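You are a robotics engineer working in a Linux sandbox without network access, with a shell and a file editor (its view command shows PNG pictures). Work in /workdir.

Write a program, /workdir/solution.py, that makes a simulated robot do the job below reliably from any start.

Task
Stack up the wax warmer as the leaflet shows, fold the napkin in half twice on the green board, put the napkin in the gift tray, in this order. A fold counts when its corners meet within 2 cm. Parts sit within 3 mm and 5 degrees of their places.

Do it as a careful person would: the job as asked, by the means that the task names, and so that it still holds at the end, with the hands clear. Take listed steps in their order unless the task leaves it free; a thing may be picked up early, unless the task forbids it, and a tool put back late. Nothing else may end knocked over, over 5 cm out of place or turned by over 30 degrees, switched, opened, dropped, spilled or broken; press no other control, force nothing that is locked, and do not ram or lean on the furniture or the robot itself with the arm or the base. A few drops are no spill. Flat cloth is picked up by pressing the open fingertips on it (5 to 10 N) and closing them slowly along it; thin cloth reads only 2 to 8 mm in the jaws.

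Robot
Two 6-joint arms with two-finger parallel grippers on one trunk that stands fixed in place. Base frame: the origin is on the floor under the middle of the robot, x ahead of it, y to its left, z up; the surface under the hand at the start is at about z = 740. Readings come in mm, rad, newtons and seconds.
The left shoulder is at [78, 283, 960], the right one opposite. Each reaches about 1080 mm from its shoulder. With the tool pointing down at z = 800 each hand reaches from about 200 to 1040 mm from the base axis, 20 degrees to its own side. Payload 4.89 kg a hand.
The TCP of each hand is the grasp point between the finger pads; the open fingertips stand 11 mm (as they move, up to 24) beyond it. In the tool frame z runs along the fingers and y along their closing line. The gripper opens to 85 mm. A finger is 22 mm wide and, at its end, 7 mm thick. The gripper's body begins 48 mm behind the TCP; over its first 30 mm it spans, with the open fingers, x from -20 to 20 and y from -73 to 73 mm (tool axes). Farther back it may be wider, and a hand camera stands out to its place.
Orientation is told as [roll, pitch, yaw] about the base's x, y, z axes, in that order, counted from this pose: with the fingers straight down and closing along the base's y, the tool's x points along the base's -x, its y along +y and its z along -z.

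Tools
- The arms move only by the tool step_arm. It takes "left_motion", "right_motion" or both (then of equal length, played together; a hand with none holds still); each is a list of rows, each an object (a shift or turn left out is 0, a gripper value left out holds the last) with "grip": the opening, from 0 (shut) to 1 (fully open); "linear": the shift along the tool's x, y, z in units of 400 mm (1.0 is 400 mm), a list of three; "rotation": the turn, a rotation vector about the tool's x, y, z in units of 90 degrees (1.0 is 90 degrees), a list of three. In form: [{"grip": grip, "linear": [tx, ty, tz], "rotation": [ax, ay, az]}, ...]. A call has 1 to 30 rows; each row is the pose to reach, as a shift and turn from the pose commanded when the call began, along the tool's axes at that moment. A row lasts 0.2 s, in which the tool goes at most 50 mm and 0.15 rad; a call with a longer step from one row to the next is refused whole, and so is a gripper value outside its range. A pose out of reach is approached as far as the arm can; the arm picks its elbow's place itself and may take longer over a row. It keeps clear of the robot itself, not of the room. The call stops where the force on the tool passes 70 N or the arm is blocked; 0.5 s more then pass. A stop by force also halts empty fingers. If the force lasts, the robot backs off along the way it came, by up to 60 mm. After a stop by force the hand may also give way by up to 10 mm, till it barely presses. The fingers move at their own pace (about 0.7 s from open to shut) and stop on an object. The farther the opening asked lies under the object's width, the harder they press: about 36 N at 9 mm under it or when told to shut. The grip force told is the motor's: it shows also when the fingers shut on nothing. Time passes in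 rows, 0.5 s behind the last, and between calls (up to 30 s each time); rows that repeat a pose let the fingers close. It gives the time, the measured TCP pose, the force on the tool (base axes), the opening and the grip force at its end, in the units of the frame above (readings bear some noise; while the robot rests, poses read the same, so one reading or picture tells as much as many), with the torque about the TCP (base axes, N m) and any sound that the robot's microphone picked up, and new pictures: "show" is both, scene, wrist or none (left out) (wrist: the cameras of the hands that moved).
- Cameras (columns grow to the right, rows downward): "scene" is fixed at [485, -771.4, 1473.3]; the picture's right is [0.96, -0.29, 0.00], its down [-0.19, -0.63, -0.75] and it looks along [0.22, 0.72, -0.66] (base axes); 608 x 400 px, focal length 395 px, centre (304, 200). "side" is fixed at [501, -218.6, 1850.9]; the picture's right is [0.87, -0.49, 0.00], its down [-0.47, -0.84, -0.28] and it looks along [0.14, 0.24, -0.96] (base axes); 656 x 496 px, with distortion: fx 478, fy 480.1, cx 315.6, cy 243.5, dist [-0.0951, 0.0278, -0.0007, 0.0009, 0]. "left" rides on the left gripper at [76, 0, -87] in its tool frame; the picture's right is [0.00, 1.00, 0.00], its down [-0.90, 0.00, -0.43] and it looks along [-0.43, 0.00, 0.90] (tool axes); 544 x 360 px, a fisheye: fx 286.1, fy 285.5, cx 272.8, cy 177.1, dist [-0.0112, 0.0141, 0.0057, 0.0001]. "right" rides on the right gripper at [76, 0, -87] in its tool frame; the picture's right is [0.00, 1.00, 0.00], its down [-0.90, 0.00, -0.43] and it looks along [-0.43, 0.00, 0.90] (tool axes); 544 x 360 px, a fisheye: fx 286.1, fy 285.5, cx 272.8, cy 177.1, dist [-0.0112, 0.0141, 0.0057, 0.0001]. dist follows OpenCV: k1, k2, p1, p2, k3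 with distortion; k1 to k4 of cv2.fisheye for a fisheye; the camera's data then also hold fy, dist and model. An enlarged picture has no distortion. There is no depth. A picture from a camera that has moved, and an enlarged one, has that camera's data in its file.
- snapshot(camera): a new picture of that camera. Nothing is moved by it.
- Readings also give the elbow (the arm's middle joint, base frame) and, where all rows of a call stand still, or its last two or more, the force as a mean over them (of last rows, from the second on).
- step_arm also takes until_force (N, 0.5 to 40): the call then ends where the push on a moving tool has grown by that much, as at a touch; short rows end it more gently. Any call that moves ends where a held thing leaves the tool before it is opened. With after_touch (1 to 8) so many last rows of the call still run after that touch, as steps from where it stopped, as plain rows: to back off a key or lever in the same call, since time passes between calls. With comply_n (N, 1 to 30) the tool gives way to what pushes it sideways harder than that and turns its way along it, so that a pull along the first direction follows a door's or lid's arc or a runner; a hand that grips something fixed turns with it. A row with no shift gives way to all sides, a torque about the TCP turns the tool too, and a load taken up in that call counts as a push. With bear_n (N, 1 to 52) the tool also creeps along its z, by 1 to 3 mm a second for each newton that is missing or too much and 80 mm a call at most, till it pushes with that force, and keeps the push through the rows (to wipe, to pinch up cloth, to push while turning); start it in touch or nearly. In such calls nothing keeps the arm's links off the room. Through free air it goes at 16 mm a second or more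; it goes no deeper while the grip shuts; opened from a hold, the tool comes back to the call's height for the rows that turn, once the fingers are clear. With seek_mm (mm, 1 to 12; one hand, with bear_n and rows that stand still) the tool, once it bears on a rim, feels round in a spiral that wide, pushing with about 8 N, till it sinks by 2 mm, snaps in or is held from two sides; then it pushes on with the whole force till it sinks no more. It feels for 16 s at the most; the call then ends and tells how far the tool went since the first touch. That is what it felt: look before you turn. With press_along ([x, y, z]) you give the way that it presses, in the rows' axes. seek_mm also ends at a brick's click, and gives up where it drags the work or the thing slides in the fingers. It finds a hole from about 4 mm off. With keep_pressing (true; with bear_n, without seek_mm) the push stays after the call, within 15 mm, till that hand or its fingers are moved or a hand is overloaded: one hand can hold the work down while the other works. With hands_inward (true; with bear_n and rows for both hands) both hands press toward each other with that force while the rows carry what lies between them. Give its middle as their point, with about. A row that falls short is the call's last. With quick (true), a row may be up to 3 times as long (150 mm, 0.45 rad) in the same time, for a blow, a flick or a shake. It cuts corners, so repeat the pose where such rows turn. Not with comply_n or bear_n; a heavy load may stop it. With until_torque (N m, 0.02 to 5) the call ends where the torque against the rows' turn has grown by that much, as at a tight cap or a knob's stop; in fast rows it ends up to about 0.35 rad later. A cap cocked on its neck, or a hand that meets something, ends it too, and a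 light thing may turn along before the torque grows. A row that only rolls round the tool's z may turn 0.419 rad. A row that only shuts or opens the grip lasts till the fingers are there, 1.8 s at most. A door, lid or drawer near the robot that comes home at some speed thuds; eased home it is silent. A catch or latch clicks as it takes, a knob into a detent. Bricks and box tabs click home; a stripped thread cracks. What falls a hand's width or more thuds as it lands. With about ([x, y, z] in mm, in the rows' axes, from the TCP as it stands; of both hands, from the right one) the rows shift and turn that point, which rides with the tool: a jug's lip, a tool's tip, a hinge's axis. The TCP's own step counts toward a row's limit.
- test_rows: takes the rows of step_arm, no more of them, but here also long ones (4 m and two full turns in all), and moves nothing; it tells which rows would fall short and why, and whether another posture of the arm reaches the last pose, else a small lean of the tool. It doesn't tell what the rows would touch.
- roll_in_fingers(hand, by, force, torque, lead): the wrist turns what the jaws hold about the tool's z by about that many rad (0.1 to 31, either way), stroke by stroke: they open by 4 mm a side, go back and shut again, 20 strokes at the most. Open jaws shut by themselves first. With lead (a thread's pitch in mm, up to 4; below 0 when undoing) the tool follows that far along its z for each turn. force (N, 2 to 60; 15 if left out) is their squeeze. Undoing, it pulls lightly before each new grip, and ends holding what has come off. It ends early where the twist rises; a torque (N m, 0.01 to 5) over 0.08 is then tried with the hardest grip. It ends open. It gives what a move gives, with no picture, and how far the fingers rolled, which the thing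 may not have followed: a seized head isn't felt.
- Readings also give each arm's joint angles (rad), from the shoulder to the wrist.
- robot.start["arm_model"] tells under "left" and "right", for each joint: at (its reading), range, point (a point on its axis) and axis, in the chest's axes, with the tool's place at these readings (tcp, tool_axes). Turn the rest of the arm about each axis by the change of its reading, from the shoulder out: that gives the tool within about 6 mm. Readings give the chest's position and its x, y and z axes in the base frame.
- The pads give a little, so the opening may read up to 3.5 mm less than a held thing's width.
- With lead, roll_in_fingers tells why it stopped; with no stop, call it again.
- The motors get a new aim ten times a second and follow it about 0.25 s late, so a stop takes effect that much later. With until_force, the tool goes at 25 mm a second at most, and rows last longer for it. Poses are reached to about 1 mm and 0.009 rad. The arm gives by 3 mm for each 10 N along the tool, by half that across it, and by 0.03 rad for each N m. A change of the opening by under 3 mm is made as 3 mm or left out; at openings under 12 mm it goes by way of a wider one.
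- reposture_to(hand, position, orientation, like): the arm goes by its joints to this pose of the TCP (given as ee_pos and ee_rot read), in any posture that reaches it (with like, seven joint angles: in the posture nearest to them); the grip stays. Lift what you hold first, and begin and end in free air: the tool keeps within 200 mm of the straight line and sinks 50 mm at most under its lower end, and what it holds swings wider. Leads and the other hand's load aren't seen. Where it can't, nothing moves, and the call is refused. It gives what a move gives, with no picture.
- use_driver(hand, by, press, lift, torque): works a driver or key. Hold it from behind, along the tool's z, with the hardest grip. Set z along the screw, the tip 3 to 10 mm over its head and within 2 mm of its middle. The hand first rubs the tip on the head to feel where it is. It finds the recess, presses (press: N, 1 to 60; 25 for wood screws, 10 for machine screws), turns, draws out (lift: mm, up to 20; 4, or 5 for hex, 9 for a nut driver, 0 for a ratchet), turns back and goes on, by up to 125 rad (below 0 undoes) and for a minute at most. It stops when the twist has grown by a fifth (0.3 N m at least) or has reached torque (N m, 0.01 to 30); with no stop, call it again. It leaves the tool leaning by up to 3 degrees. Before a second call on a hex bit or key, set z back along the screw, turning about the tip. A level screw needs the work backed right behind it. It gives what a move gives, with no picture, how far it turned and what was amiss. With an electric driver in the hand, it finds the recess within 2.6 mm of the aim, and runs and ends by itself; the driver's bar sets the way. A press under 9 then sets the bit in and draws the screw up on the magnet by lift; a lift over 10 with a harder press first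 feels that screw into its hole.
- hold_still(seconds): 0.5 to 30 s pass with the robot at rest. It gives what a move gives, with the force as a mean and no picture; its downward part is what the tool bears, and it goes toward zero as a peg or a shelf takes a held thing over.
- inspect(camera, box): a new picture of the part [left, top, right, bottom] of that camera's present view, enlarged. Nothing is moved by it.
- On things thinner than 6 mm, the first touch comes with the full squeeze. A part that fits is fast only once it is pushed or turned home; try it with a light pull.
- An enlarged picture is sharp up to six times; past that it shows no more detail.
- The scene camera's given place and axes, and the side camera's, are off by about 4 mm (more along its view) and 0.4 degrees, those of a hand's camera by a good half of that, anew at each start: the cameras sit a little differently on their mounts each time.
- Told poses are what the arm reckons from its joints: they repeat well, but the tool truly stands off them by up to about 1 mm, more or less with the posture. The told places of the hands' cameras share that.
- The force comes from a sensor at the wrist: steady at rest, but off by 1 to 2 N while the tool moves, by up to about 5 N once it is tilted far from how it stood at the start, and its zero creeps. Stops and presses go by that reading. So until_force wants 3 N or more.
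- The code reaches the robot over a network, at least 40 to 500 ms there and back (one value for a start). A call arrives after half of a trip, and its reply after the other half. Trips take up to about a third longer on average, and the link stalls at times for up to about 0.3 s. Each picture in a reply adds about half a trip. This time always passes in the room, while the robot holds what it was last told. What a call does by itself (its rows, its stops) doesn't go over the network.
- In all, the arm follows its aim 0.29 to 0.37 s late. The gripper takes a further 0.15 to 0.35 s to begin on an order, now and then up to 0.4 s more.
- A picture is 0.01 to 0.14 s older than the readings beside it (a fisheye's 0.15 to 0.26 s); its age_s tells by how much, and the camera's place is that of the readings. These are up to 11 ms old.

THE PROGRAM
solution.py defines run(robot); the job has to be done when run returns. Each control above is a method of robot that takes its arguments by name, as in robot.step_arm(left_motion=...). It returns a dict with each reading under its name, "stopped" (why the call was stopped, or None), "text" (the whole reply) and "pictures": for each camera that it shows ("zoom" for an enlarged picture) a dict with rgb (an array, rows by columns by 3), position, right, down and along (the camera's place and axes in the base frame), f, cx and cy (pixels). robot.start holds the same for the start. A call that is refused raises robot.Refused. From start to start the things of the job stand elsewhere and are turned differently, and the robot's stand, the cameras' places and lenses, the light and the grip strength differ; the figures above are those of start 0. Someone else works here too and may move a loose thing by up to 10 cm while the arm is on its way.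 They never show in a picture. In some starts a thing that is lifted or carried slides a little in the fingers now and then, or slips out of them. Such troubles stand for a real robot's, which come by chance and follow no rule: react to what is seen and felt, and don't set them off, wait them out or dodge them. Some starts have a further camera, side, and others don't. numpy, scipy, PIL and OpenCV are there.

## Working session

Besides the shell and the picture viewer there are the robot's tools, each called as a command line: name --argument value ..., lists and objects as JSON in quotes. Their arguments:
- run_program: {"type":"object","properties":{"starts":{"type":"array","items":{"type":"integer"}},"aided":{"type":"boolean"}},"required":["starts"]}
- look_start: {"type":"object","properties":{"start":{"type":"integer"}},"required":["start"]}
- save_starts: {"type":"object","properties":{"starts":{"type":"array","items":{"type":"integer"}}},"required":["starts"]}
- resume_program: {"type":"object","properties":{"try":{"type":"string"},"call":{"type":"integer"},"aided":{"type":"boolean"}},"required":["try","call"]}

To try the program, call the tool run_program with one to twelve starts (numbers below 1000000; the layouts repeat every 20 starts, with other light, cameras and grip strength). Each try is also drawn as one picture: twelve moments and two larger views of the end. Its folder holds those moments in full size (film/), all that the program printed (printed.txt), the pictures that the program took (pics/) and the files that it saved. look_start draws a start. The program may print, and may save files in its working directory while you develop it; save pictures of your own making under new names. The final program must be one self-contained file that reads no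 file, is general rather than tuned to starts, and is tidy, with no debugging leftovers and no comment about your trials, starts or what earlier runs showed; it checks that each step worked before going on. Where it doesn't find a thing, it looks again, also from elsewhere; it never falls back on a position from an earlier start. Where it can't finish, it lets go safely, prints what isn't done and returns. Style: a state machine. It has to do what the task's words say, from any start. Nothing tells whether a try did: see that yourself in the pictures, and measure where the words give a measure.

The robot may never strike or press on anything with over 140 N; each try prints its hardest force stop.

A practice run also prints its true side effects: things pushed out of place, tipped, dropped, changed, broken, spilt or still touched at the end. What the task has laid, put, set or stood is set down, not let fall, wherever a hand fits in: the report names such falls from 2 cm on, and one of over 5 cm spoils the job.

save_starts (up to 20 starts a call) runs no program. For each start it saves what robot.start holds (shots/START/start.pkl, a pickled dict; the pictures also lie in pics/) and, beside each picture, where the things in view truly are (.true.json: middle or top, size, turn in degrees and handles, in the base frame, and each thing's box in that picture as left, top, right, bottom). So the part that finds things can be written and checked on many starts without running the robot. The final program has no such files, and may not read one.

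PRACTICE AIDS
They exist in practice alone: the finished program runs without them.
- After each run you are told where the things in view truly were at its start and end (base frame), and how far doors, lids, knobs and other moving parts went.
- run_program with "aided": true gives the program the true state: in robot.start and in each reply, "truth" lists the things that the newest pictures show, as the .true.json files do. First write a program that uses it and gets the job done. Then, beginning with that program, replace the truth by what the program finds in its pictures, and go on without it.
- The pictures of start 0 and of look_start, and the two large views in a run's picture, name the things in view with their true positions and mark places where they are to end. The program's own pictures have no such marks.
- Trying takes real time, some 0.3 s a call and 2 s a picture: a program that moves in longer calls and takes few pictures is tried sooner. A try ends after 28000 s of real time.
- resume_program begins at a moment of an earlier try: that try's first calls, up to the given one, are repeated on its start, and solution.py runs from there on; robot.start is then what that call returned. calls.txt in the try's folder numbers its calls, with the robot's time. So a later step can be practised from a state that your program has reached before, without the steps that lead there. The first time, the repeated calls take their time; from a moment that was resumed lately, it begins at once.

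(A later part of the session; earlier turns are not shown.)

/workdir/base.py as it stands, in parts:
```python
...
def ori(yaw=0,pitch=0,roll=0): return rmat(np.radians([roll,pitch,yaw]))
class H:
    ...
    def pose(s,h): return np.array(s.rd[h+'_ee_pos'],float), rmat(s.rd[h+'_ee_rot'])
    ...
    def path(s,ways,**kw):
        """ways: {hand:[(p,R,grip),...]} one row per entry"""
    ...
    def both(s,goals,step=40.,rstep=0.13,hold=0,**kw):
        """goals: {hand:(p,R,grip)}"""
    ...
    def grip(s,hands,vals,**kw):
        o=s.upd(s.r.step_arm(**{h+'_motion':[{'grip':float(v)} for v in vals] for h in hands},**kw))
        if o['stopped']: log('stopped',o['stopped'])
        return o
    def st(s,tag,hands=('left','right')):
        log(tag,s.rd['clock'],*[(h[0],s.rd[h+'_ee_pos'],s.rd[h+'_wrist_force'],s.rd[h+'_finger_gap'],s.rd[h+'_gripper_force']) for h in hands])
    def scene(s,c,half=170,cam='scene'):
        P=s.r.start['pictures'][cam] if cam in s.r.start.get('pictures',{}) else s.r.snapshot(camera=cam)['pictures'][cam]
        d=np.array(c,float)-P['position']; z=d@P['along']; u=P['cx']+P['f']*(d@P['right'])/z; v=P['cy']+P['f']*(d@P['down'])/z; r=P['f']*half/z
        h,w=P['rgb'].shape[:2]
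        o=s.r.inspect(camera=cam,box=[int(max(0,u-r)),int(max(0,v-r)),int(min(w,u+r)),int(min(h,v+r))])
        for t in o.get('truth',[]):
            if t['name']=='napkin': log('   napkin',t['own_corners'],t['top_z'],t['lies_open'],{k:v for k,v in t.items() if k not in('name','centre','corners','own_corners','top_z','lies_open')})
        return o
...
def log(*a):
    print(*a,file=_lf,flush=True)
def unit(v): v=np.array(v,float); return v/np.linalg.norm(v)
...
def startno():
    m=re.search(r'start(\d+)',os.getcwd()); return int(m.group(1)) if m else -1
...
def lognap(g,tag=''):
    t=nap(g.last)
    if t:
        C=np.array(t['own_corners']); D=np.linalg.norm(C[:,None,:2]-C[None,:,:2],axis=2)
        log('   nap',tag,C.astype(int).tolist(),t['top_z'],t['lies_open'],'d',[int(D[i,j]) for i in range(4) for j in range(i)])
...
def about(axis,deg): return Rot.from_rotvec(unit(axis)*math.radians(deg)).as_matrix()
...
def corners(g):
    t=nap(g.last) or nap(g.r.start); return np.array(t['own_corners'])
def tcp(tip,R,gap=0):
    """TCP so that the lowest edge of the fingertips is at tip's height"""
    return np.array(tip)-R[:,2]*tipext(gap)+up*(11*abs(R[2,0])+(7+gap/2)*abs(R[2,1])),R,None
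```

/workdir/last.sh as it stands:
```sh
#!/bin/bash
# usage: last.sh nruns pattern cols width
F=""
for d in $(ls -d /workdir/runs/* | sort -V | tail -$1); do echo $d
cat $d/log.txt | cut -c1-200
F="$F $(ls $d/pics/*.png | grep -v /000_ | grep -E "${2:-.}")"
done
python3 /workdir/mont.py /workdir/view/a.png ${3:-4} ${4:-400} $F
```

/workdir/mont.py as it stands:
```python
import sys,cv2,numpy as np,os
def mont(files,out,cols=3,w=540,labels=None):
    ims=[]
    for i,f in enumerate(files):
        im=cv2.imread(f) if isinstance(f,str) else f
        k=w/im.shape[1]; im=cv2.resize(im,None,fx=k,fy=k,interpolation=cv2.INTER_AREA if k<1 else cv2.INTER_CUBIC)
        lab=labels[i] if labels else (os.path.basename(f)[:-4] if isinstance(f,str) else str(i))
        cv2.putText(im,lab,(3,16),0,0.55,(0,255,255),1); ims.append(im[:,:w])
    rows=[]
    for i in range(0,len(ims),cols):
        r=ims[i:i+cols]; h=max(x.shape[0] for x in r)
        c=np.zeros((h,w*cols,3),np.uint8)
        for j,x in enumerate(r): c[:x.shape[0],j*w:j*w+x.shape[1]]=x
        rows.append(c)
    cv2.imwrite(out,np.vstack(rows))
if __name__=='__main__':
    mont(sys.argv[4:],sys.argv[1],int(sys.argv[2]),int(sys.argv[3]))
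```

```bash
cd /workdir; ./last.sh 4 "zoom|right" 6 320
```

```text
/workdir/runs/007_start2
{'yaw': 180, 'a1': -70, 'op': 30, 'H': 135, 'e': 12, 'side': 27}
clock: 5.7
left_ee_pos: [649.7, 349.6, 999.3]
left_ee_rot: [0.0, 0.004, 2.96]
left_wrist_force: [0.4, -0.5, -0.1]
left_wrist_torque: [0.09, 0.05, 0.01]
left_finger_gap: 30.4
left_gripper_force: 0.1
left_joint angles: [-0.11, 0.257, 0.0, 1.651, 1.911, 1.571, 2.852]
left_elbow: [168.0, 425.0, 1370.9]
right_ee_pos: [650.3, -350.2, 999.8]
right_ee_rot: [-0.002, 0.0, -2.963]
right_wrist_force: [0.4, 0.1, 0.3]
right_wrist_torque: [0.0, 0.03, 0.0]
right_finger_gap: 29.7
right_gripper_force: 0.1
right_joint angles: [-0.11, 0.26, 0.0, 1.648, 1.906, 1.569, 2.854]
right_elbow: [169.0, -425.1, 1371.0]
left joints allow a turn about the tool's z of: [5.76, -0.175]
right joints allow a turn about the tool's z of: [0.175, -5.76]
chest position: [-0.2, 0.1, 960.0]
chest axes: [[1.0, 0.0, 0.0], [0.0, 1.0, -0.0001], [0.0, 0.0001, 1.0]]
above 8.2 ('l', [714.2, 260.2, 943.6], [0.4, -0.5, -0.5], 30.4, 0.0) ('r', [755.1, -275.3, 914.1], [-0.3, -0.6, 0.5], 29.7, 0.0)
bear 10.2 ('l', [714.0, 260.5, 925.4], [0.2, 0.3, 0.2], 30.4, 0.1) ('r', [755.3, -275.1, 895.7], [-0.1, 0.5, -0.4], 29.7, 0.0)
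shut 12.4 ('l', [715.5, 253.0, 911.6], [0.8, -0.4, 0.5], 9.2, 0.0) ('r', [754.3, -264.3, 876.3], [0.2, -0.1, -0.9], 8.4, 0.1)
   nap  [[588, 46, 745], [619, -233, 745], [902, -206, 745], [870, 74, 745]] 746.0 1.0 d [280, 402, 284, 283, 396, 281]
/workdir/runs/007_start22
{'yaw': 90, 'a1': -45, 'op': 28, 'H': 130, 'e': 11, 'side': 15}
above 4.5 ('l', [860.6, 58.7, 773.7], [-0.1, -0.7, 0.2], 28.1, 0.1) ('r', [889.9, -192.0, 775.1], [0.2, -0.2, 0.3], 28.3, 0.1)
bear 6.5 ('l', [861.0, 58.8, 769.2], [-0.6, 0.5, 6.9], 28.3, 0.5) ('r', [890.2, -192.1, 768.6], [-1.0, 0.1, 7.5], 28.8, 0.1)
shut 10.3 ('l', [847.1, 57.4, 769.2], [-0.8, 1.7, 7.3], 0.0, 25.3) ('r', [877.0, -192.9, 768.9], [2.1, -0.8, 7.0], 0.8, 0.6)
   nap  [[592, 48, 745], [622, -232, 745], [896, -206, 744], [868, 71, 745]] 748.0 1.0 d [281, 396, 275, 276, 390, 278]
arc 14.1 ('l', [709.2, 42.7, 899.8], [1.1, 0.3, 0.5], 0.0, 25.2) ('r', [737.2, -205.5, 900.9], [-2.1, -0.4, -0.6], 0.4, 0.0)
   nap  [[592, 48, 745], [622, -232, 745], [902, -204, 745], [871, 71, 745]] 746.0 1.0 d [281, 399, 281, 279, 392, 276]
arc 17.9 ('l', [583.4, 29.9, 776.1], [2.0, -0.2, 0.3], 0.0, 24.7) ('r', [612.5, -219.2, 775.0], [-2.0, -0.1, -0.1], 0.4, 0.1)
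   nap  [[592, 48, 745], [622, -232, 745], [902, -204, 745], [871, 71, 745]] 746.0 1.0 d [281, 399, 281, 279, 392, 276]
   nap  [[592, 48, 745], [622, -232, 745], [902, -204, 745], [871, 71, 745]] 746.0 1.0 d [281, 399, 281, 279, 392, 276]
   napkin [[592.0, 48.0, 745.0], [622.0, -232.0, 745.0], [902.0, -204.0, 745.0], [871.0, 71.0, 745.0]] 746.0 1.0 {}
   nap  [[592, 48, 745], [622, -232, 745], [902, -204, 745], [871, 71, 745]] 746.0 1.0 d [281, 399, 281, 279, 392, 276]
/workdir/runs/007_start42
{'yaw': 90, 'a1': -45, 'op': 24, 'H': 125, 'e': 17, 'side': 15}
above 4.5 ('l', [854.5, 57.4, 774.4], [1.4, -0.1, -0.6], 24.3, 0.1) ('r', [884.1, -193.0, 774.1], [-0.4, 0.2, -0.6], 23.7, 0.0)
bear 6.4 ('l', [854.6, 57.3, 769.1], [-0.5, 0.5, 6.5], 24.8, 0.8) ('r', [884.0, -192.7, 768.6], [-0.8, -0.2, 7.3], 24.0, 0.7)
shut 9.6 ('l', [844.4, 55.7, 769.2], [3.2, 0.3, 6.6], 1.9, 0.0) ('r', [873.1, -193.5, 768.7], [2.1, 0.4, 7.8], 0.0, 19.4)
   nap  [[593, 48, 745], [624, -232, 745], [878, -208, 744], [871, 70, 745]] 752.0 1.0 d [281, 383, 255, 278, 390, 278]
arc 13.3 ('l', [710.1, 43.2, 895.6], [2.4, -1.1, -0.3], 0.0, 32.2) ('r', [737.9, -207.3, 894.5], [0.8, 0.7, -0.3], 0.0, 19.2)
   nap  [[593, 48, 745], [624, -232, 745], [898, -204, 745], [874, 69, 745]] 748.0 1.0 d [281, 395, 275, 281, 391, 274]
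arc 17.1 ('l', [589.5, 31.1, 776.4], [2.7, -1.1, -0.3], 0.0, 31.8) ('r', [617.5, -217.1, 776.4], [-1.1, 0.2, -0.3], 0.0, 19.2)
   nap  [[593, 48, 745], [624, -232, 745], [898, -204, 745], [874, 69, 745]] 748.0 1.0 d [281, 395, 275, 281, 391, 274]
   nap  [[593, 48, 745], [624, -232, 745], [898, -204, 745], [874, 69, 745]] 748.0 1.0 d [281, 395, 275, 281, 391, 274]
   napkin [[593.0, 48.0, 745.0], [624.0, -232.0, 745.0], [898.0, -204.0, 745.0], [874.0, 69.0, 745.0]] 748.0 1.0 {}
   nap  [[593, 48, 745], [624, -232, 745], [898, -204, 745], [874, 69, 745]] 748.0 1.0 d [281, 395, 275, 281, 391, 274]
/workdir/runs/007_start62
{'yaw': 90, 'a1': -45, 'op': 40, 'H': 120, 'e': 17, 'side': 15}
above 4.8 ('l', [854.9, 58.0, 773.3], [-0.3, 0.1, 0.4], 40.3, 0.1) ('r', [883.5, -192.7, 773.6], [0.0, -0.7, 0.9], 40.3, 0.0)
bear 7.0 ('l', [855.2, 58.3, 767.5], [-0.9, 0.5, 7.1], 40.7, 1.7) ('r', [883.8, -192.7, 767.1], [0.2, -0.9, 7.3], 40.7, 0.8)
shut 10.2 ('l', [835.9, 55.6, 769.4], [2.3, -0.3, 5.7], 1.9, 20.8) ('r', [864.9, -194.4, 768.9], [2.4, 0.0, 6.9], 1.9, 22.0)
   nap  [[591, 46, 745], [623, -234, 745], [867, -209, 744], [835, 68, 746]] 759.0 0.92 d [281, 375, 245, 244, 368, 278]
arc 14.3 ('l', [706.0, 43.0, 889.9], [-0.8, -1.2, 0.8], 1.9, 20.9) ('r', [734.5, -207.0, 890.6], [0.6, -2.5, -1.7], 1.9, 21.7)
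   nap  [[591, 46, 745], [624, -233, 745], [750, -220, 871], [718, 56, 871]] 881.0 0.51 d [280, 309, 126, 127, 303, 277]
arc 18.4 ('l', [589.6, 31.6, 775.9], [-1.4, -1.0, 1.9], 1.9, 20.8) ('r', [618.0, -217.4, 774.9], [-0.2, -3.0, -1.6], 1.9, 21.7)
   nap  [[590, 46, 745], [627, -233, 745], [637, -230, 758], [605, 45, 760]] 771.0 0.46 d [281, 279, 10, 15, 278, 276]
   nap  [[590, 46, 745], [626, -233, 745], [644, -227, 747], [606, 45, 746]] 761.0 0.47 d [281, 278, 18, 16, 278, 274]
   napkin [[590.0, 46.0, 745.0], [626.0, -233.0, 745.0], [644.0, -227.0, 747.0], [606.0, 45.0, 746.0]] 761.0 0.47 {}
   nap  [[590, 46, 745], [626, -233, 745], [644, -227, 747], [606, 45, 746]] 761.0 0.47 d [281, 278, 18, 16, 278, 274]
```

View /workdir/view/a.png

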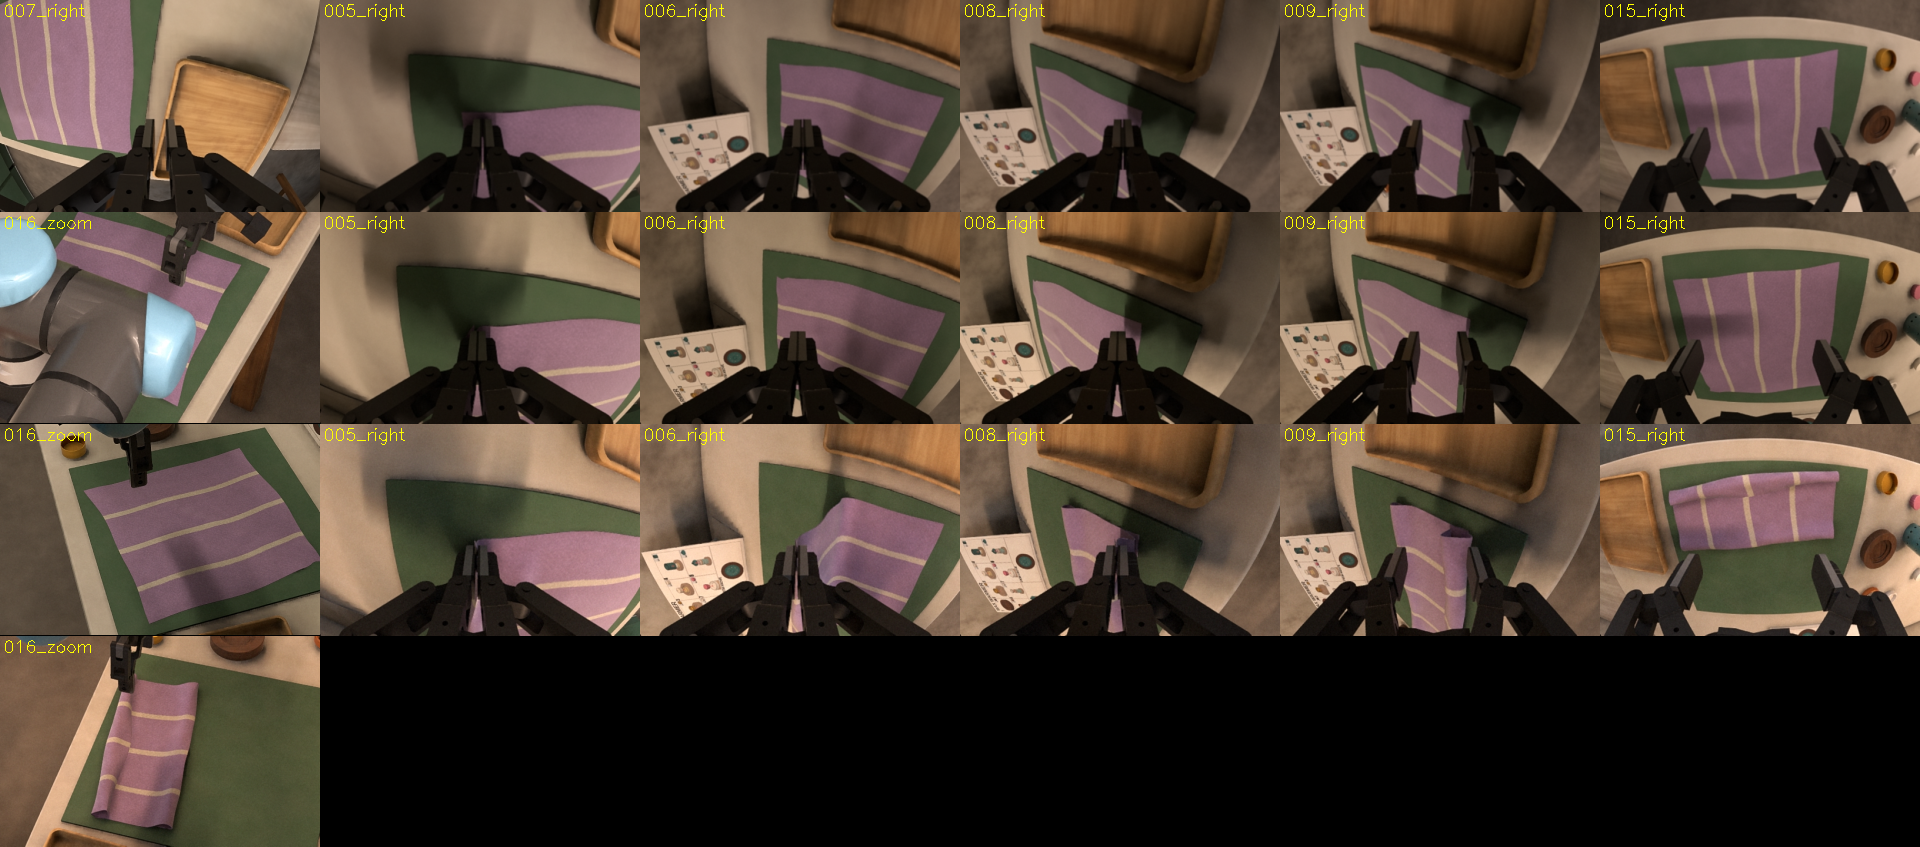

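```bash
cd /workdir/runs/006_start2/pics; python3 /workdir/mont.py /workdir/view/a.png 3 560 008_zoom.png 011_zoom.png 013_zoom.png 019_zoom.png 014_left.png 005_left.png
```

```text
(no output)
```

View /workdir/view/a.png

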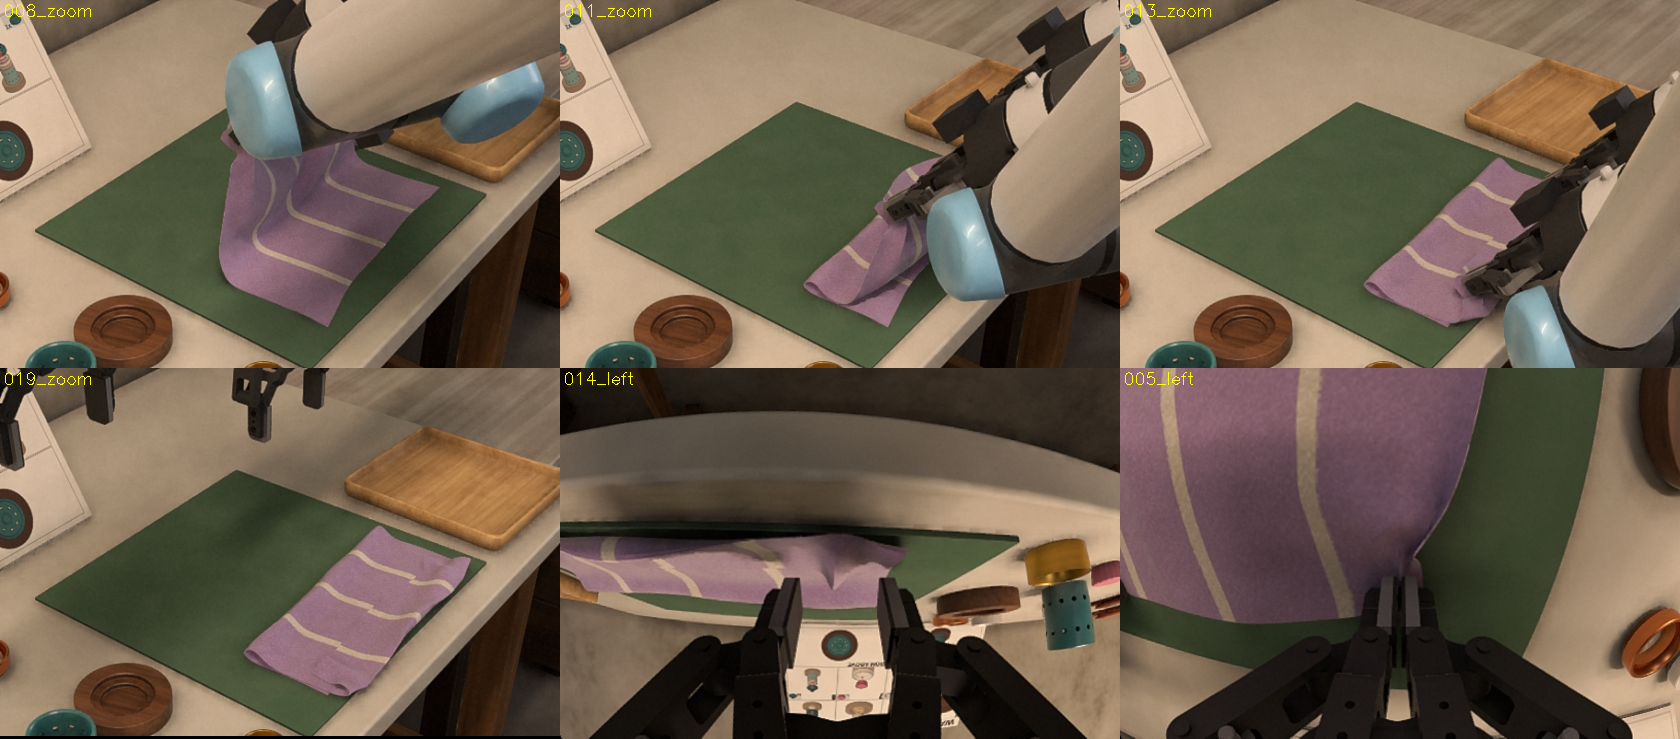

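```bash
cd /workdir; cat > solution.py <<'E'
exec(open('/workdir/base.py').read())
def run(robot):
    g=H(robot)
    v=startno()//20
    P=[dict(yaw=0,a1=-45,op=32,H=70,e=3,side=27),dict(yaw=0,a1=-45,op=32,H=70,e=11,side=27),dict(yaw=180,a1=-72,op=32,H=70,e=3,side=27),dict(yaw=0,a1=-45,op=32,H=45,e=-2,side=40)][v%4]; log(P)
    C=corners(g); cen=C.mean(0)
    far=sorted(C[np.argsort(C[:,0])[2:]],key=lambda c:-c[1]); near=sorted(C[np.argsort(C[:,0])[:2]],key=lambda c:-c[1])
    ex=unit(far[0]+far[1]-near[0]-near[1]); ey=np.cross([0,0,1],ex); yaw=math.degrees(math.atan2(ex[1],ex[0]))
    op=P['op']/85; ins=P['side']; sg={'left':1,'right':-1}; e=P['e']
    G={'left':far[0]-ex*e-ey*ins,'right':far[1]-ex*e+ey*ins}
    if P['yaw']:
        g.both({'left':([700,250,1000],ori(-90),op),'right':([700,-300,1000],ori(90),op)},rstep=.145)
        g.both({'left':([750,100,950],ori(-175),op),'right':([750,-200,950],ori(175),op)},rstep=.145)
    Rb=ori(yaw+P['yaw'])
    def at(tip,a): return tcp(tip,about(ey,a)@Rb)
    g.both({h:at(G[h]+up*50,0)[:2]+(op,) for h in G})
    g.both({h:at(G[h]+up*5,0) for h in G}); g.st('above')
    g.grip(G,[op]*6,bear_n=7); g.st('bear')
    Q={h:g.pose(h) for h in G}; inw=P['op']/2
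    gaps=[28,24,20,16,12,6,0,0,0]
    sh={h:-ey*sg[h]*inw for h in G}
    g.path({h:[(Q[h][0]+sh[h]*(1-x/P['op']),Q[h][1],x/85) for x in gaps] for h in G},bear_n=7,show='wrist'); g.st('shut'); lognap(g)
    C=corners(g);near=sorted(C[np.argsort(C[:,0])[:2]],key=lambda c:-c[1])
    D={'left':near[0]+ex*e-ey*ins,'right':near[1]+ex*e+ey*ins}
    for h in G: G[h]=G[h]+sh[h]; D[h]=D[h]+sh[h]
    def arc(a,b,n):
        W={}
        for h in G:
            W[h]=[]
            for t in np.linspace(a,b,n+1)[1:]:
                q=G[h]+(D[h]-G[h])*t; q[2]=746+np.interp(t,[0,.05,.25,.5,.85,1],[0,20,P['H'],P['H'],22,6])
                W[h].append(at(q,P['a1']*min(1,t*2)))
        return W
    for a,b in [(0,.6),(.6,1)]:
        g.path(arc(a,b,int((b-a)*30))); g.st('arc'); g.scene(cen+[-60,0,0],160); lognap(g)
    Q={h:g.pose(h) for h in G}
    g.path({h:[(Q[h][0]-sh[h]*min(i,4)/4,Q[h][1],op*1.2*min(i,4)/4) for i in range(1,7)] for h in G},show='wrist'); lognap(g)
    g.both({h:(g.pose(h)[0]-Q[h][1][:,2]*60,Q[h][1],None) for h in G},step=10)
    g.both({h:(g.pose(h)[0]+up*150,Rb,None) for h in G})
    g.both({'left':(cen+[-100,400,300],ori(-90),1),'right':(cen+[-70,0,130],ori(90),1)}); robot.snapshot(camera='right'); lognap(g)
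E
sed -i "s/if t\['name'\]=='napkin': log('   napkin'.*/pass/; s/o=s.r.inspect(camera=cam,box=\(.*\))$/o=s.upd(s.r.inspect(camera=cam,box=\1))/" base.py; grep -n "inspect" base.py
```

```text
68:        o=s.upd(s.r.inspect(camera=cam,box=[int(max(0,u-r)),int(max(0,v-r)),int(min(w,u+r)),int(min(h,v+r))]))
```

run_program --starts '[2,22,42,62]' --aided true

```text
start 2: the program ran to its end; ended at 30 s after 13 calls; force stops 0; side effects: none; picture: runs/008_start2/film.png
truly, at the start (base frame, mm): warmer foot middle [743.0, 181.0, 750.0], turned 16.0 degrees; tealight cup middle [598.0, 156.0, 749.0], turned 165.0 degrees; tealight middle [848.0, 404.0, 756.0], turned -18.0 degrees; warmer sleeve middle [710.0, 287.0, 775.0], turned -91.0 degrees; copper collar middle [896.0, 222.0, 749.0], turned 101.0 degrees; melting dish middle [928.0, 312.0, 750.0], turned 38.0 degrees; wax tart middle [628.0, 260.0, 748.0], turned 148.0 degrees; pierced dome middle [624.0, 411.0, 760.0], turned 13.0 degrees; napkin middle [749.0, -82.0, 744.0], its own corners [[588.0, 46.0, 745.0], [619.0, -233.0, 745.0], [902.0, -206.0, 745.0], [870.0, 74.0, 745.0]], 100% lying open; green board top [760.0, -70.0, 744.0], turned -90.0 degrees; gift tray top [684.0, -377.0, 745.0], turned -92.0 degrees; gift tray middle [684.0, -377.0, 751.0], turned -92.0 degrees
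truly, at the end (base frame, mm): warmer foot middle [743.0, 181.0, 750.0], turned 16.0 degrees; tealight cup middle [598.0, 156.0, 749.0], turned 165.0 degrees; tealight middle [848.0, 404.0, 756.0], turned -18.0 degrees; warmer sleeve middle [710.0, 287.0, 775.0], turned -91.0 degrees; copper collar middle [896.0, 222.0, 749.0], turned 101.0 degrees; melting dish middle [928.0, 312.0, 750.0], turned 38.0 degrees; wax tart middle [628.0, 260.0, 748.0], turned 148.0 degrees; pierced dome middle [624.0, 411.0, 760.0], turned 13.0 degrees; napkin middle [658.0, -89.0, 747.0], its own corners [[589.0, 47.0, 745.0], [625.0, -233.0, 745.0], [601.0, -211.0, 773.0], [570.0, 36.0, 758.0]], 56% lying open; green board top [760.0, -70.0, 744.0], turned -90.0 degrees; gift tray top [684.0, -377.0, 745.0], turned -92.0 degrees; gift tray middle [684.0, -377.0, 751.0], turned -92.0 degrees; wax tablet middle [755.0, 670.0, 789.0], turned -82.0 degrees

start 22: the program ran to its end; ended at 27 s after 13 calls; force stops 0; side effects: none; picture: runs/008_start22/film.png
truly, at the start (base frame, mm): warmer foot middle [743.0, 181.0, 750.0], turned 16.0 degrees; tealight cup middle [598.0, 156.0, 749.0], turned 165.0 degrees; tealight middle [848.0, 404.0, 756.0], turned -18.0 degrees; warmer sleeve middle [710.0, 287.0, 775.0], turned -91.0 degrees; copper collar middle [896.0, 222.0, 749.0], turned 101.0 degrees; melting dish middle [928.0, 312.0, 750.0], turned 38.0 degrees; wax tart middle [628.0, 260.0, 748.0], turned 148.0 degrees; pierced dome middle [624.0, 411.0, 760.0], turned 13.0 degrees; napkin middle [749.0, -82.0, 744.0], its own corners [[588.0, 46.0, 745.0], [619.0, -233.0, 745.0], [902.0, -206.0, 745.0], [870.0, 74.0, 745.0]], 100% lying open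; green board top [760.0, -70.0, 744.0], turned -90.0 degrees; gift tray top [684.0, -377.0, 745.0], turned -92.0 degrees; gift tray middle [684.0, -377.0, 751.0], turned -92.0 degrees
truly, at the end (base frame, mm): warmer foot middle [743.0, 181.0, 750.0], turned 16.0 degrees; tealight cup middle [598.0, 156.0, 749.0], turned 165.0 degrees; tealight middle [848.0, 404.0, 756.0], turned -18.0 degrees; warmer sleeve middle [710.0, 287.0, 775.0], turned -91.0 degrees; copper collar middle [896.0, 222.0, 749.0], turned 101.0 degrees; melting dish middle [928.0, 312.0, 750.0], turned 38.0 degrees; wax tart middle [628.0, 260.0, 748.0], turned 148.0 degrees; pierced dome middle [624.0, 411.0, 760.0], turned 13.0 degrees; napkin middle [662.0, -87.0, 747.0], its own corners [[595.0, 51.0, 745.0], [623.0, -230.0, 745.0], [650.0, -208.0, 753.0], [637.0, 14.0, 753.0]], 46% lying open; green board top [760.0, -70.0, 744.0], turned -90.0 degrees; gift tray top [684.0, -377.0, 745.0], turned -92.0 degrees; gift tray middle [684.0, -377.0, 751.0], turned -92.0 degrees; wax tablet middle [755.0, 670.0, 789.0], turned -82.0 degrees

start 42: the program crashed; ended at 15 s after 9 calls; force stops 0; side effects: none; picture: runs/008_start42/film.png
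truly, at the start (base frame, mm): warmer foot middle [743.0, 181.0, 750.0], turned 16.0 degrees; tealight cup middle [598.0, 156.0, 749.0], turned 165.0 degrees; tealight middle [848.0, 404.0, 756.0], turned -18.0 degrees; warmer sleeve middle [710.0, 287.0, 775.0], turned -91.0 degrees; copper collar middle [896.0, 222.0, 749.0], turned 101.0 degrees; melting dish middle [928.0, 312.0, 750.0], turned 38.0 degrees; wax tart middle [628.0, 260.0, 748.0], turned 148.0 degrees; pierced dome middle [624.0, 411.0, 760.0], turned 13.0 degrees; napkin middle [749.0, -82.0, 744.0], its own corners [[588.0, 46.0, 745.0], [619.0, -233.0, 745.0], [902.0, -206.0, 745.0], [870.0, 74.0, 745.0]], 100% lying open; green board top [760.0, -70.0, 744.0], turned -90.0 degrees; gift tray top [684.0, -377.0, 745.0], turned -92.0 degrees; gift tray middle [684.0, -377.0, 751.0], turned -92.0 degrees
truly, at the end (base frame, mm): warmer foot middle [743.0, 181.0, 750.0], turned 16.0 degrees; tealight cup middle [598.0, 156.0, 749.0], turned 165.0 degrees; tealight middle [848.0, 404.0, 756.0], turned -18.0 degrees; warmer sleeve middle [710.0, 287.0, 775.0], turned -91.0 degrees; copper collar middle [896.0, 222.0, 749.0], turned 101.0 degrees; melting dish middle [928.0, 312.0, 750.0], turned 38.0 degrees; wax tart middle [628.0, 260.0, 748.0], turned 148.0 degrees; pierced dome middle [624.0, 411.0, 760.0], turned 13.0 degrees; napkin middle [750.0, -82.0, 744.0], its own corners [[589.0, 47.0, 745.0], [620.0, -233.0, 745.0], [902.0, -205.0, 745.0], [871.0, 70.0, 745.0]], 100% lying open; green board top [760.0, -70.0, 744.0], turned -90.0 degrees; gift tray top [684.0, -377.0, 745.0], turned -92.0 degrees; warmer leaflet middle [1106.0, 159.0, 873.0], turned -90.0 degrees; gift tray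 middle [684.0, -377.0, 751.0], turned -92.0 degrees
Traceback (most recent call last):
  File "solution.py", line 35, in run
    g.path(arc(a,b,int((b-a)*30))); g.st('arc'); g.scene(cen+[-60,0,0],160); lognap(g)
    ~~~~~~^^^^^^^^^^^^^^^^^^^^^^^^
  File "<string>", line 41, in path
Refused: row 1 steps farther than a row can; nothing moved

start 62: the program ran to its end; ended at 30 s after 13 calls; force stops 0; side effects: none; picture: runs/008_start62/film.png
truly, at the start (base frame, mm): warmer foot middle [743.0, 181.0, 750.0], turned 16.0 degrees; tealight cup middle [598.0, 156.0, 749.0], turned 165.0 degrees; tealight middle [848.0, 404.0, 756.0], turned -18.0 degrees; warmer sleeve middle [710.0, 287.0, 775.0], turned -91.0 degrees; copper collar middle [896.0, 222.0, 749.0], turned 101.0 degrees; melting dish middle [928.0, 312.0, 750.0], turned 38.0 degrees; wax tart middle [628.0, 260.0, 748.0], turned 148.0 degrees; pierced dome middle [624.0, 411.0, 760.0], turned 13.0 degrees; napkin middle [749.0, -82.0, 744.0], its own corners [[588.0, 46.0, 745.0], [619.0, -233.0, 745.0], [902.0, -206.0, 745.0], [870.0, 74.0, 745.0]], 100% lying open; green board top [760.0, -70.0, 744.0], turned -90.0 degrees; gift tray top [684.0, -377.0, 745.0], turned -92.0 degrees; gift tray middle [684.0, -377.0, 751.0], turned -92.0 degrees
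truly, at the end (base frame, mm): warmer foot middle [743.0, 181.0, 750.0], turned 16.0 degrees; tealight cup middle [598.0, 156.0, 749.0], turned 165.0 degrees; tealight middle [848.0, 404.0, 756.0], turned -18.0 degrees; warmer sleeve middle [710.0, 287.0, 775.0], turned -91.0 degrees; copper collar middle [896.0, 222.0, 749.0], turned 101.0 degrees; melting dish middle [928.0, 312.0, 750.0], turned 38.0 degrees; wax tart middle [628.0, 260.0, 748.0], turned 148.0 degrees; pierced dome middle [624.0, 411.0, 760.0], turned 13.0 degrees; napkin middle [649.0, -85.0, 748.0], its own corners [[565.0, 41.0, 745.0], [627.0, -233.0, 745.0], [584.0, -217.0, 761.0], [612.0, 19.0, 753.0]], 53% lying open; green board top [760.0, -70.0, 744.0], turned -90.0 degrees; gift tray top [684.0, -377.0, 745.0], turned -92.0 degrees; gift tray middle [684.0, -377.0, 751.0], turned -92.0 degrees; wax tablet middle [755.0, 670.0, 789.0], turned -82.0 degrees
```

```bash
cd /workdir; ./last.sh 4 "zoom|right" 5 380
```

```text
/workdir/runs/008_start2
{'yaw': 0, 'a1': -45, 'op': 32, 'H': 70, 'e': 3, 'side': 27}
above 6.2 ('l', [870.0, 46.4, 773.3], [0.4, -0.7, -0.6], 32.3, 0.1) ('r', [895.9, -180.3, 773.8], [-0.1, 0.4, 0.7], 31.7, 0.1)
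bear 8.2 ('l', [870.6, 46.4, 767.8], [-1.6, 0.1, 8.0], 32.3, 0.7) ('r', [896.1, -180.1, 768.2], [-1.9, 0.2, 6.5], 31.9, 0.7)
shut 10.8 ('l', [871.5, 30.9, 768.6], [-0.2, 0.8, 7.9], 1.5, 42.7) ('r', [894.9, -165.4, 769.1], [-0.1, -0.9, 6.4], 1.5, 43.0)
   nap  [[596, 48, 745], [625, -232, 745], [899, -176, 744], [873, 43, 744]] 759.0 0.98 d [281, 376, 279, 277, 370, 220]
arc 15.3 ('l', [693.4, 13.4, 821.6], [1.6, -0.8, 0.9], 1.5, 42.6) ('r', [714.7, -179.7, 823.6], [0.9, -0.8, -1.5], 1.5, 42.7)
   nap  [[592, 47, 745], [625, -232, 745], [744, -179, 800], [722, 22, 799]] 816.0 0.55 d [280, 272, 130, 132, 271, 202]
arc 18.8 ('l', [586.4, 3.8, 777.0], [1.6, -0.8, 0.9], 1.5, 42.9) ('r', [607.3, -189.9, 776.1], [0.2, 0.6, -1.2], 1.5, 43.4)
   nap  [[589, 47, 745], [624, -232, 745], [637, -189, 753], [614, 14, 755]] 770.0 0.48 d [281, 240, 44, 41, 246, 204]
   nap  [[589, 47, 745], [625, -233, 745], [631, -214, 758], [621, 27, 759]] 770.0 0.5 d [282, 264, 19, 37, 260, 241]
   nap  [[589, 47, 745], [625, -233, 745], [601, -211, 773], [570, 36, 758]] 773.0 0.56 d [282, 258, 32, 21, 274, 248]
/workdir/runs/008_start22
{'yaw': 0, 'a1': -45, 'op': 32, 'H': 70, 'e': 11, 'side': 27}
above 4.5 ('l', [862.1, 46.7, 773.8], [-0.1, -0.5, 0.2], 31.9, 0.1) ('r', [888.5, -179.9, 774.7], [0.1, -0.2, 0.9], 32.4, 0.1)
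bear 6.5 ('l', [862.5, 46.5, 768.8], [-1.5, 1.0, 6.8], 32.4, 0.3) ('r', [888.1, -180.0, 768.0], [-2.9, -1.5, 9.2], 32.4, 0.5)
shut 9.0 ('l', [864.3, 30.8, 769.7], [-0.3, 2.5, 8.0], 1.9, 22.6) ('r', [887.1, -165.1, 768.9], [-0.1, -1.9, 6.6], 1.9, 30.9)
   nap  [[600, 53, 745], [626, -228, 745], [899, -175, 744], [872, 43, 744]] 758.0 0.95 d [282, 376, 278, 272, 366, 219]
arc 13.4 ('l', [697.5, 17.0, 823.7], [1.6, -0.3, 0.6], 1.9, 22.7) ('r', [717.8, -176.9, 825.6], [-2.3, 0.3, 0.0], 1.9, 30.9)
   nap  [[599, 53, 745], [625, -228, 745], [752, -180, 807], [730, 23, 803]] 821.0 0.53 d [282, 278, 135, 134, 272, 204]
arc 16.7 ('l', [598.1, 9.8, 776.8], [1.9, -0.5, 0.3], 1.9, 22.6) ('r', [616.2, -185.5, 776.1], [-2.3, 0.3, 1.2], 1.9, 30.6)
   nap  [[594, 52, 745], [623, -228, 745], [650, -192, 759], [632, 16, 756]] 772.0 0.45 d [281, 250, 45, 52, 244, 208]
   nap  [[595, 51, 745], [623, -230, 745], [650, -208, 753], [637, 14, 752]] 769.0 0.46 d [282, 264, 34, 55, 244, 222]
   nap  [[595, 51, 745], [623, -230, 745], [650, -208, 753], [637, 14, 753]] 769.0 0.46 d [282, 264, 34, 55, 244, 222]
/workdir/runs/008_start42
{'yaw': 180, 'a1': -72, 'op': 32, 'H': 70, 'e': 3, 'side': 27}
above 8.8 ('l', [869.8, 47.7, 796.4], [1.4, 0.1, -1.1], 32.3, 0.0) ('r', [881.1, -178.5, 817.4], [0.8, 0.0, -0.1], 32.0, 0.0)
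bear 10.7 ('l', [870.0, 47.3, 777.2], [0.8, -0.6, -1.0], 32.3, 0.1) ('r', [881.0, -178.4, 799.7], [-0.7, 0.7, 0.2], 32.0, 0.2)
shut 13.2 ('l', [872.0, 31.6, 769.1], [0.3, 2.7, 6.5], 0.0, 28.7) ('r', [879.6, -162.7, 780.9], [0.5, 0.0, 1.0], 0.0, 32.2)
   nap  [[590, 48, 745], [620, -233, 745], [902, -205, 745], [873, 66, 745]] 746.0 1.0 d [282, 401, 283, 283, 391, 272]
arc 14.4 ('l', [848.1, 29.2, 791.4], [1.1, 0.0, -2.0], 0.0, 28.5) ('r', [877.0, -163.2, 790.0], [0.1, -0.1, -0.6], 0.0, 32.8)
   nap  [[589, 47, 745], [620, -233, 745], [902, -205, 745], [871, 70, 745]] 746.0 1.0 d [281, 401, 283, 282, 393, 276]
/workdir/runs/008_start62
{'yaw': 0, 'a1': -45, 'op': 32, 'H': 45, 'e': -2, 'side': 40}
above 5.3 ('l', [875.4, 34.6, 773.8], [-0.4, 0.2, -0.4], 31.5, 0.1) ('r', [899.4, -166.1, 773.9], [-0.1, -1.0, 0.3], 31.5, 0.0)
bear 7.4 ('l', [875.6, 34.5, 768.7], [-1.0, 0.6, 6.3], 31.5, 0.5) ('r', [899.7, -165.9, 768.2], [-1.4, -1.4, 8.7], 31.5, 0.5)
shut 10.0 ('l', [878.1, 19.6, 769.5], [-0.4, 2.4, 7.0], 1.5, 37.9) ('r', [898.2, -150.1, 768.8], [0.0, -2.6, 7.2], 1.1, 37.9)
   nap  [[595, 50, 745], [628, -231, 745], [901, -174, 745], [877, 44, 745]] 758.0 0.96 d [282, 379, 278, 282, 370, 219]
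arc 14.7 ('l', [692.8, 0.2, 806.4], [-1.3, -1.4, 1.2], 1.5, 37.8) ('r', [713.8, -166.6, 804.1], [0.4, -2.4, -2.0], 1.1, 37.6)
   nap  [[589, 48, 745], [627, -231, 745], [751, -172, 770], [725, 19, 777]] 796.0 0.58 d [281, 273, 137, 139, 268, 192]
arc 19.2 ('l', [581.3, -6.8, 776.6], [-1.4, -1.3, 1.2], 1.5, 37.6) ('r', [604.7, -176.6, 776.1], [0.4, -2.9, -1.7], 1.1, 38.4)
   nap  [[565, 41, 745], [627, -233, 745], [641, -188, 754], [606, 15, 755]] 769.0 0.47 d [280, 241, 47, 48, 248, 205]
   nap  [[565, 41, 745], [627, -233, 745], [633, -207, 754], [614, 19, 751]] 767.0 0.5 d [280, 257, 26, 53, 252, 226]
   nap  [[565, 41, 745], [627, -233, 745], [584, -217, 761], [612, 19, 753]] 769.0 0.53 d [280, 258, 45, 51, 252, 237]
```

View /workdir/view/a.png

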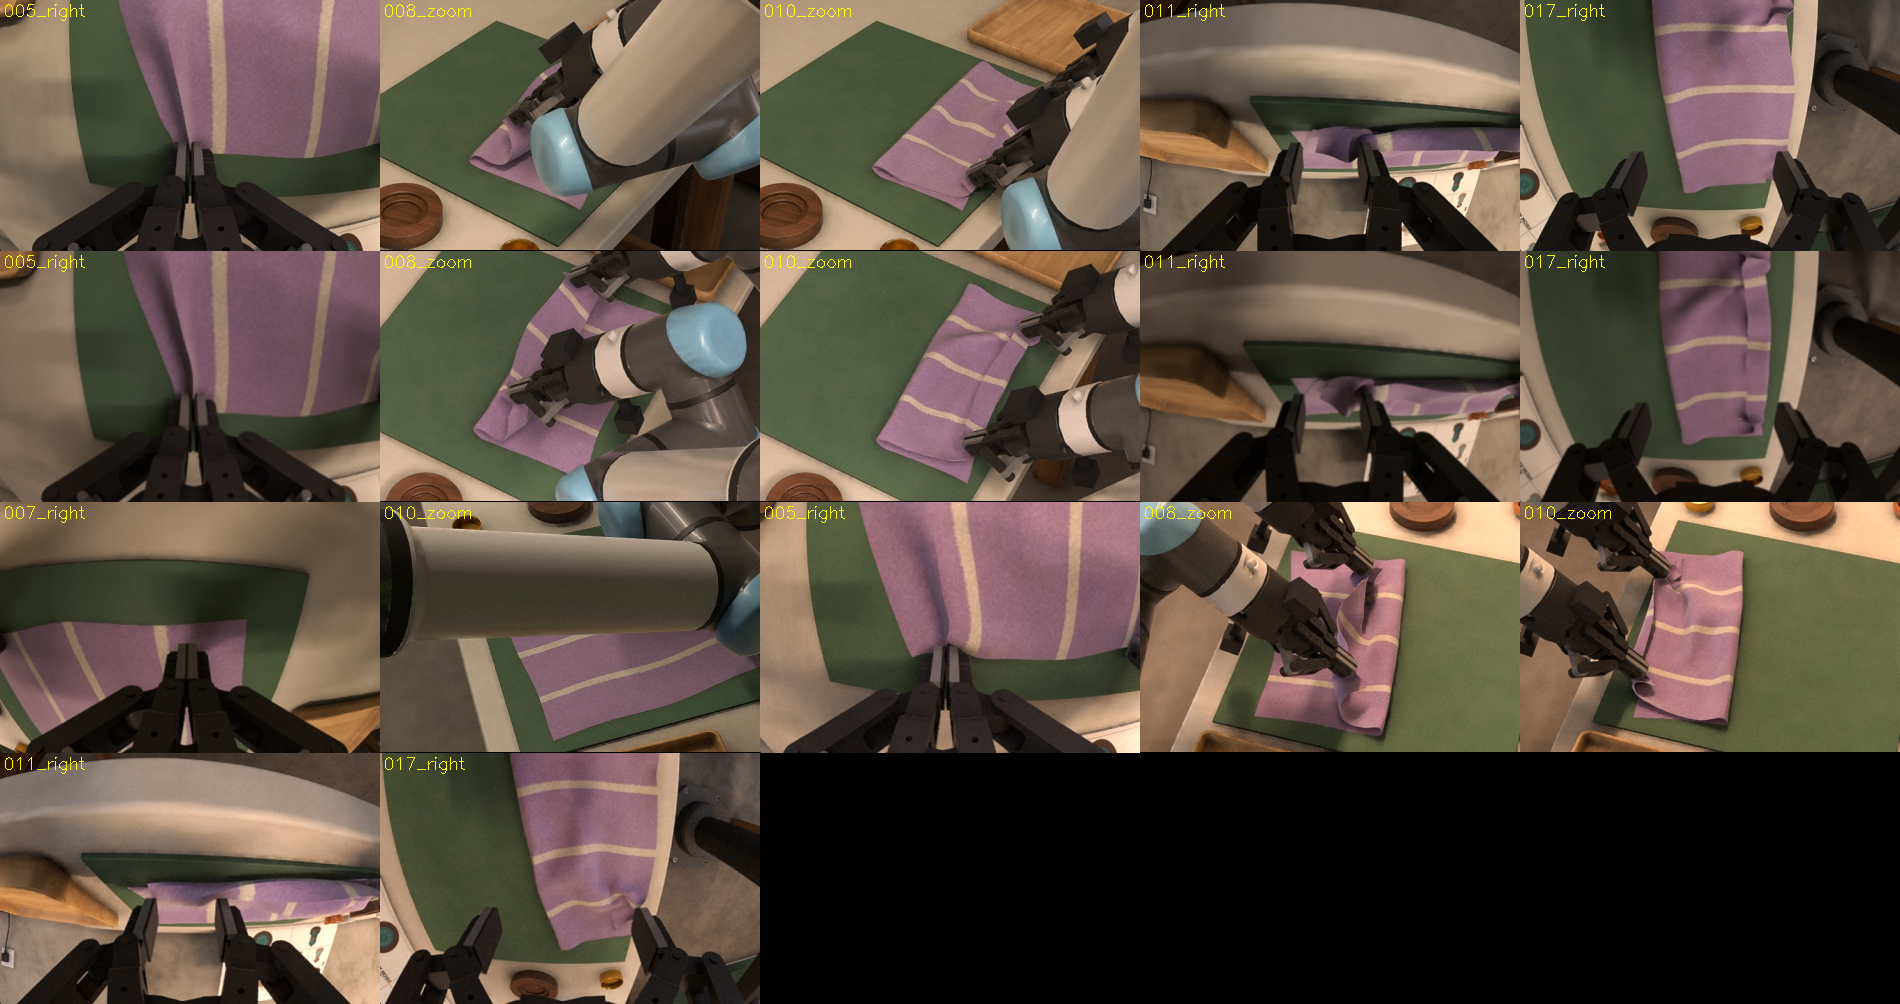

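```bash
cd /workdir; cat > solution.py <<'E'
exec(open('/workdir/base.py').read())
def run(robot):
    g=H(robot)
    v=startno()//20
    P=[dict(a1=0,op=40,side=15,d=-1),dict(a1=30,op=40,side=15,d=-1),dict(a1=30,op=50,side=45,d=-1)][v%3]; log(P)
    C=corners(g); cen=C.mean(0)
    far=sorted(C[np.argsort(C[:,0])[2:]],key=lambda c:-c[1]); near=sorted(C[np.argsort(C[:,0])[:2]],key=lambda c:-c[1])
    ex=unit(far[0]+far[1]-near[0]-near[1]); ey=np.cross([0,0,1],ex); yaw=math.degrees(math.atan2(ex[1],ex[0]))
    op=P['op']/85; ins=P['side']; sg={'left':1,'right':-1}
    G={'left':(far[0]+near[0])/2-ey*ins,'right':(far[1]+near[1])/2+ey*ins}
    Rb=ori(yaw+90); d=P['d']
    def at(tip,a): return tcp(tip,about(ey,a*d)@Rb)
    g.both({h:at(G[h]+up*50,0)[:2]+(op,) for h in G})
    g.both({h:at(G[h]+up*5,0) for h in G}); g.st('above')
    g.grip(G,[op]*6,bear_n=7); g.st('bear')
    gaps=list(np.arange(P['op']-4,11,-4))+[6,0,0,0]
    g.grip(G,np.array(gaps)/85,bear_n=7,show='wrist'); g.st('shut'); lognap(g)
    Hh=145
    g.both({h:at(G[h]+up*Hh,0) for h in G},step=12); g.st('up'); g.scene(cen+[0,0,50],160); lognap(g)
    S={h:G[h]-d*ex*55 for h in G}
    g.both({h:at(S[h]+up*Hh,0) for h in G},step=10,hold=3)
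    def arc(a,b,n):
        W={}
        for h in G:
            W[h]=[]
            for t in np.linspace(a,b,n+1)[1:]:
                q=S[h]+d*ex*np.interp(t,[0,.3,1],[0,45,150]); q[2]=745+np.interp(t,[0,.3,1],[Hh,105,7])
                W[h].append(at(q,P['a1']*t))
        return W
    for a,b in [(0,.5),(.5,1)]:
        g.path(arc(a,b,int((b-a)*24))); g.st('arc'); g.scene(cen+[0,0,50],160); lognap(g)
    Q={h:g.pose(h) for h in G}
    g.path({h:[(Q[h][0]+up*2*min(i,4),Q[h][1],.4*min(i,4)/4) for i in range(1,7)] for h in G},show='wrist'); lognap(g)
    g.both({h:(g.pose(h)[0]-Q[h][1][:,2]*60,Q[h][1],None) for h in G},step=10)
    g.both({h:(g.pose(h)[0]+up*150,Rb,None) for h in G})
    g.both({'left':(cen+[-100,400,300],ori(90),1),'right':(cen+[-10,0,150],ori(0),1)}); robot.snapshot(camera='right'); lognap(g)
E
```

```text
(no output)
```

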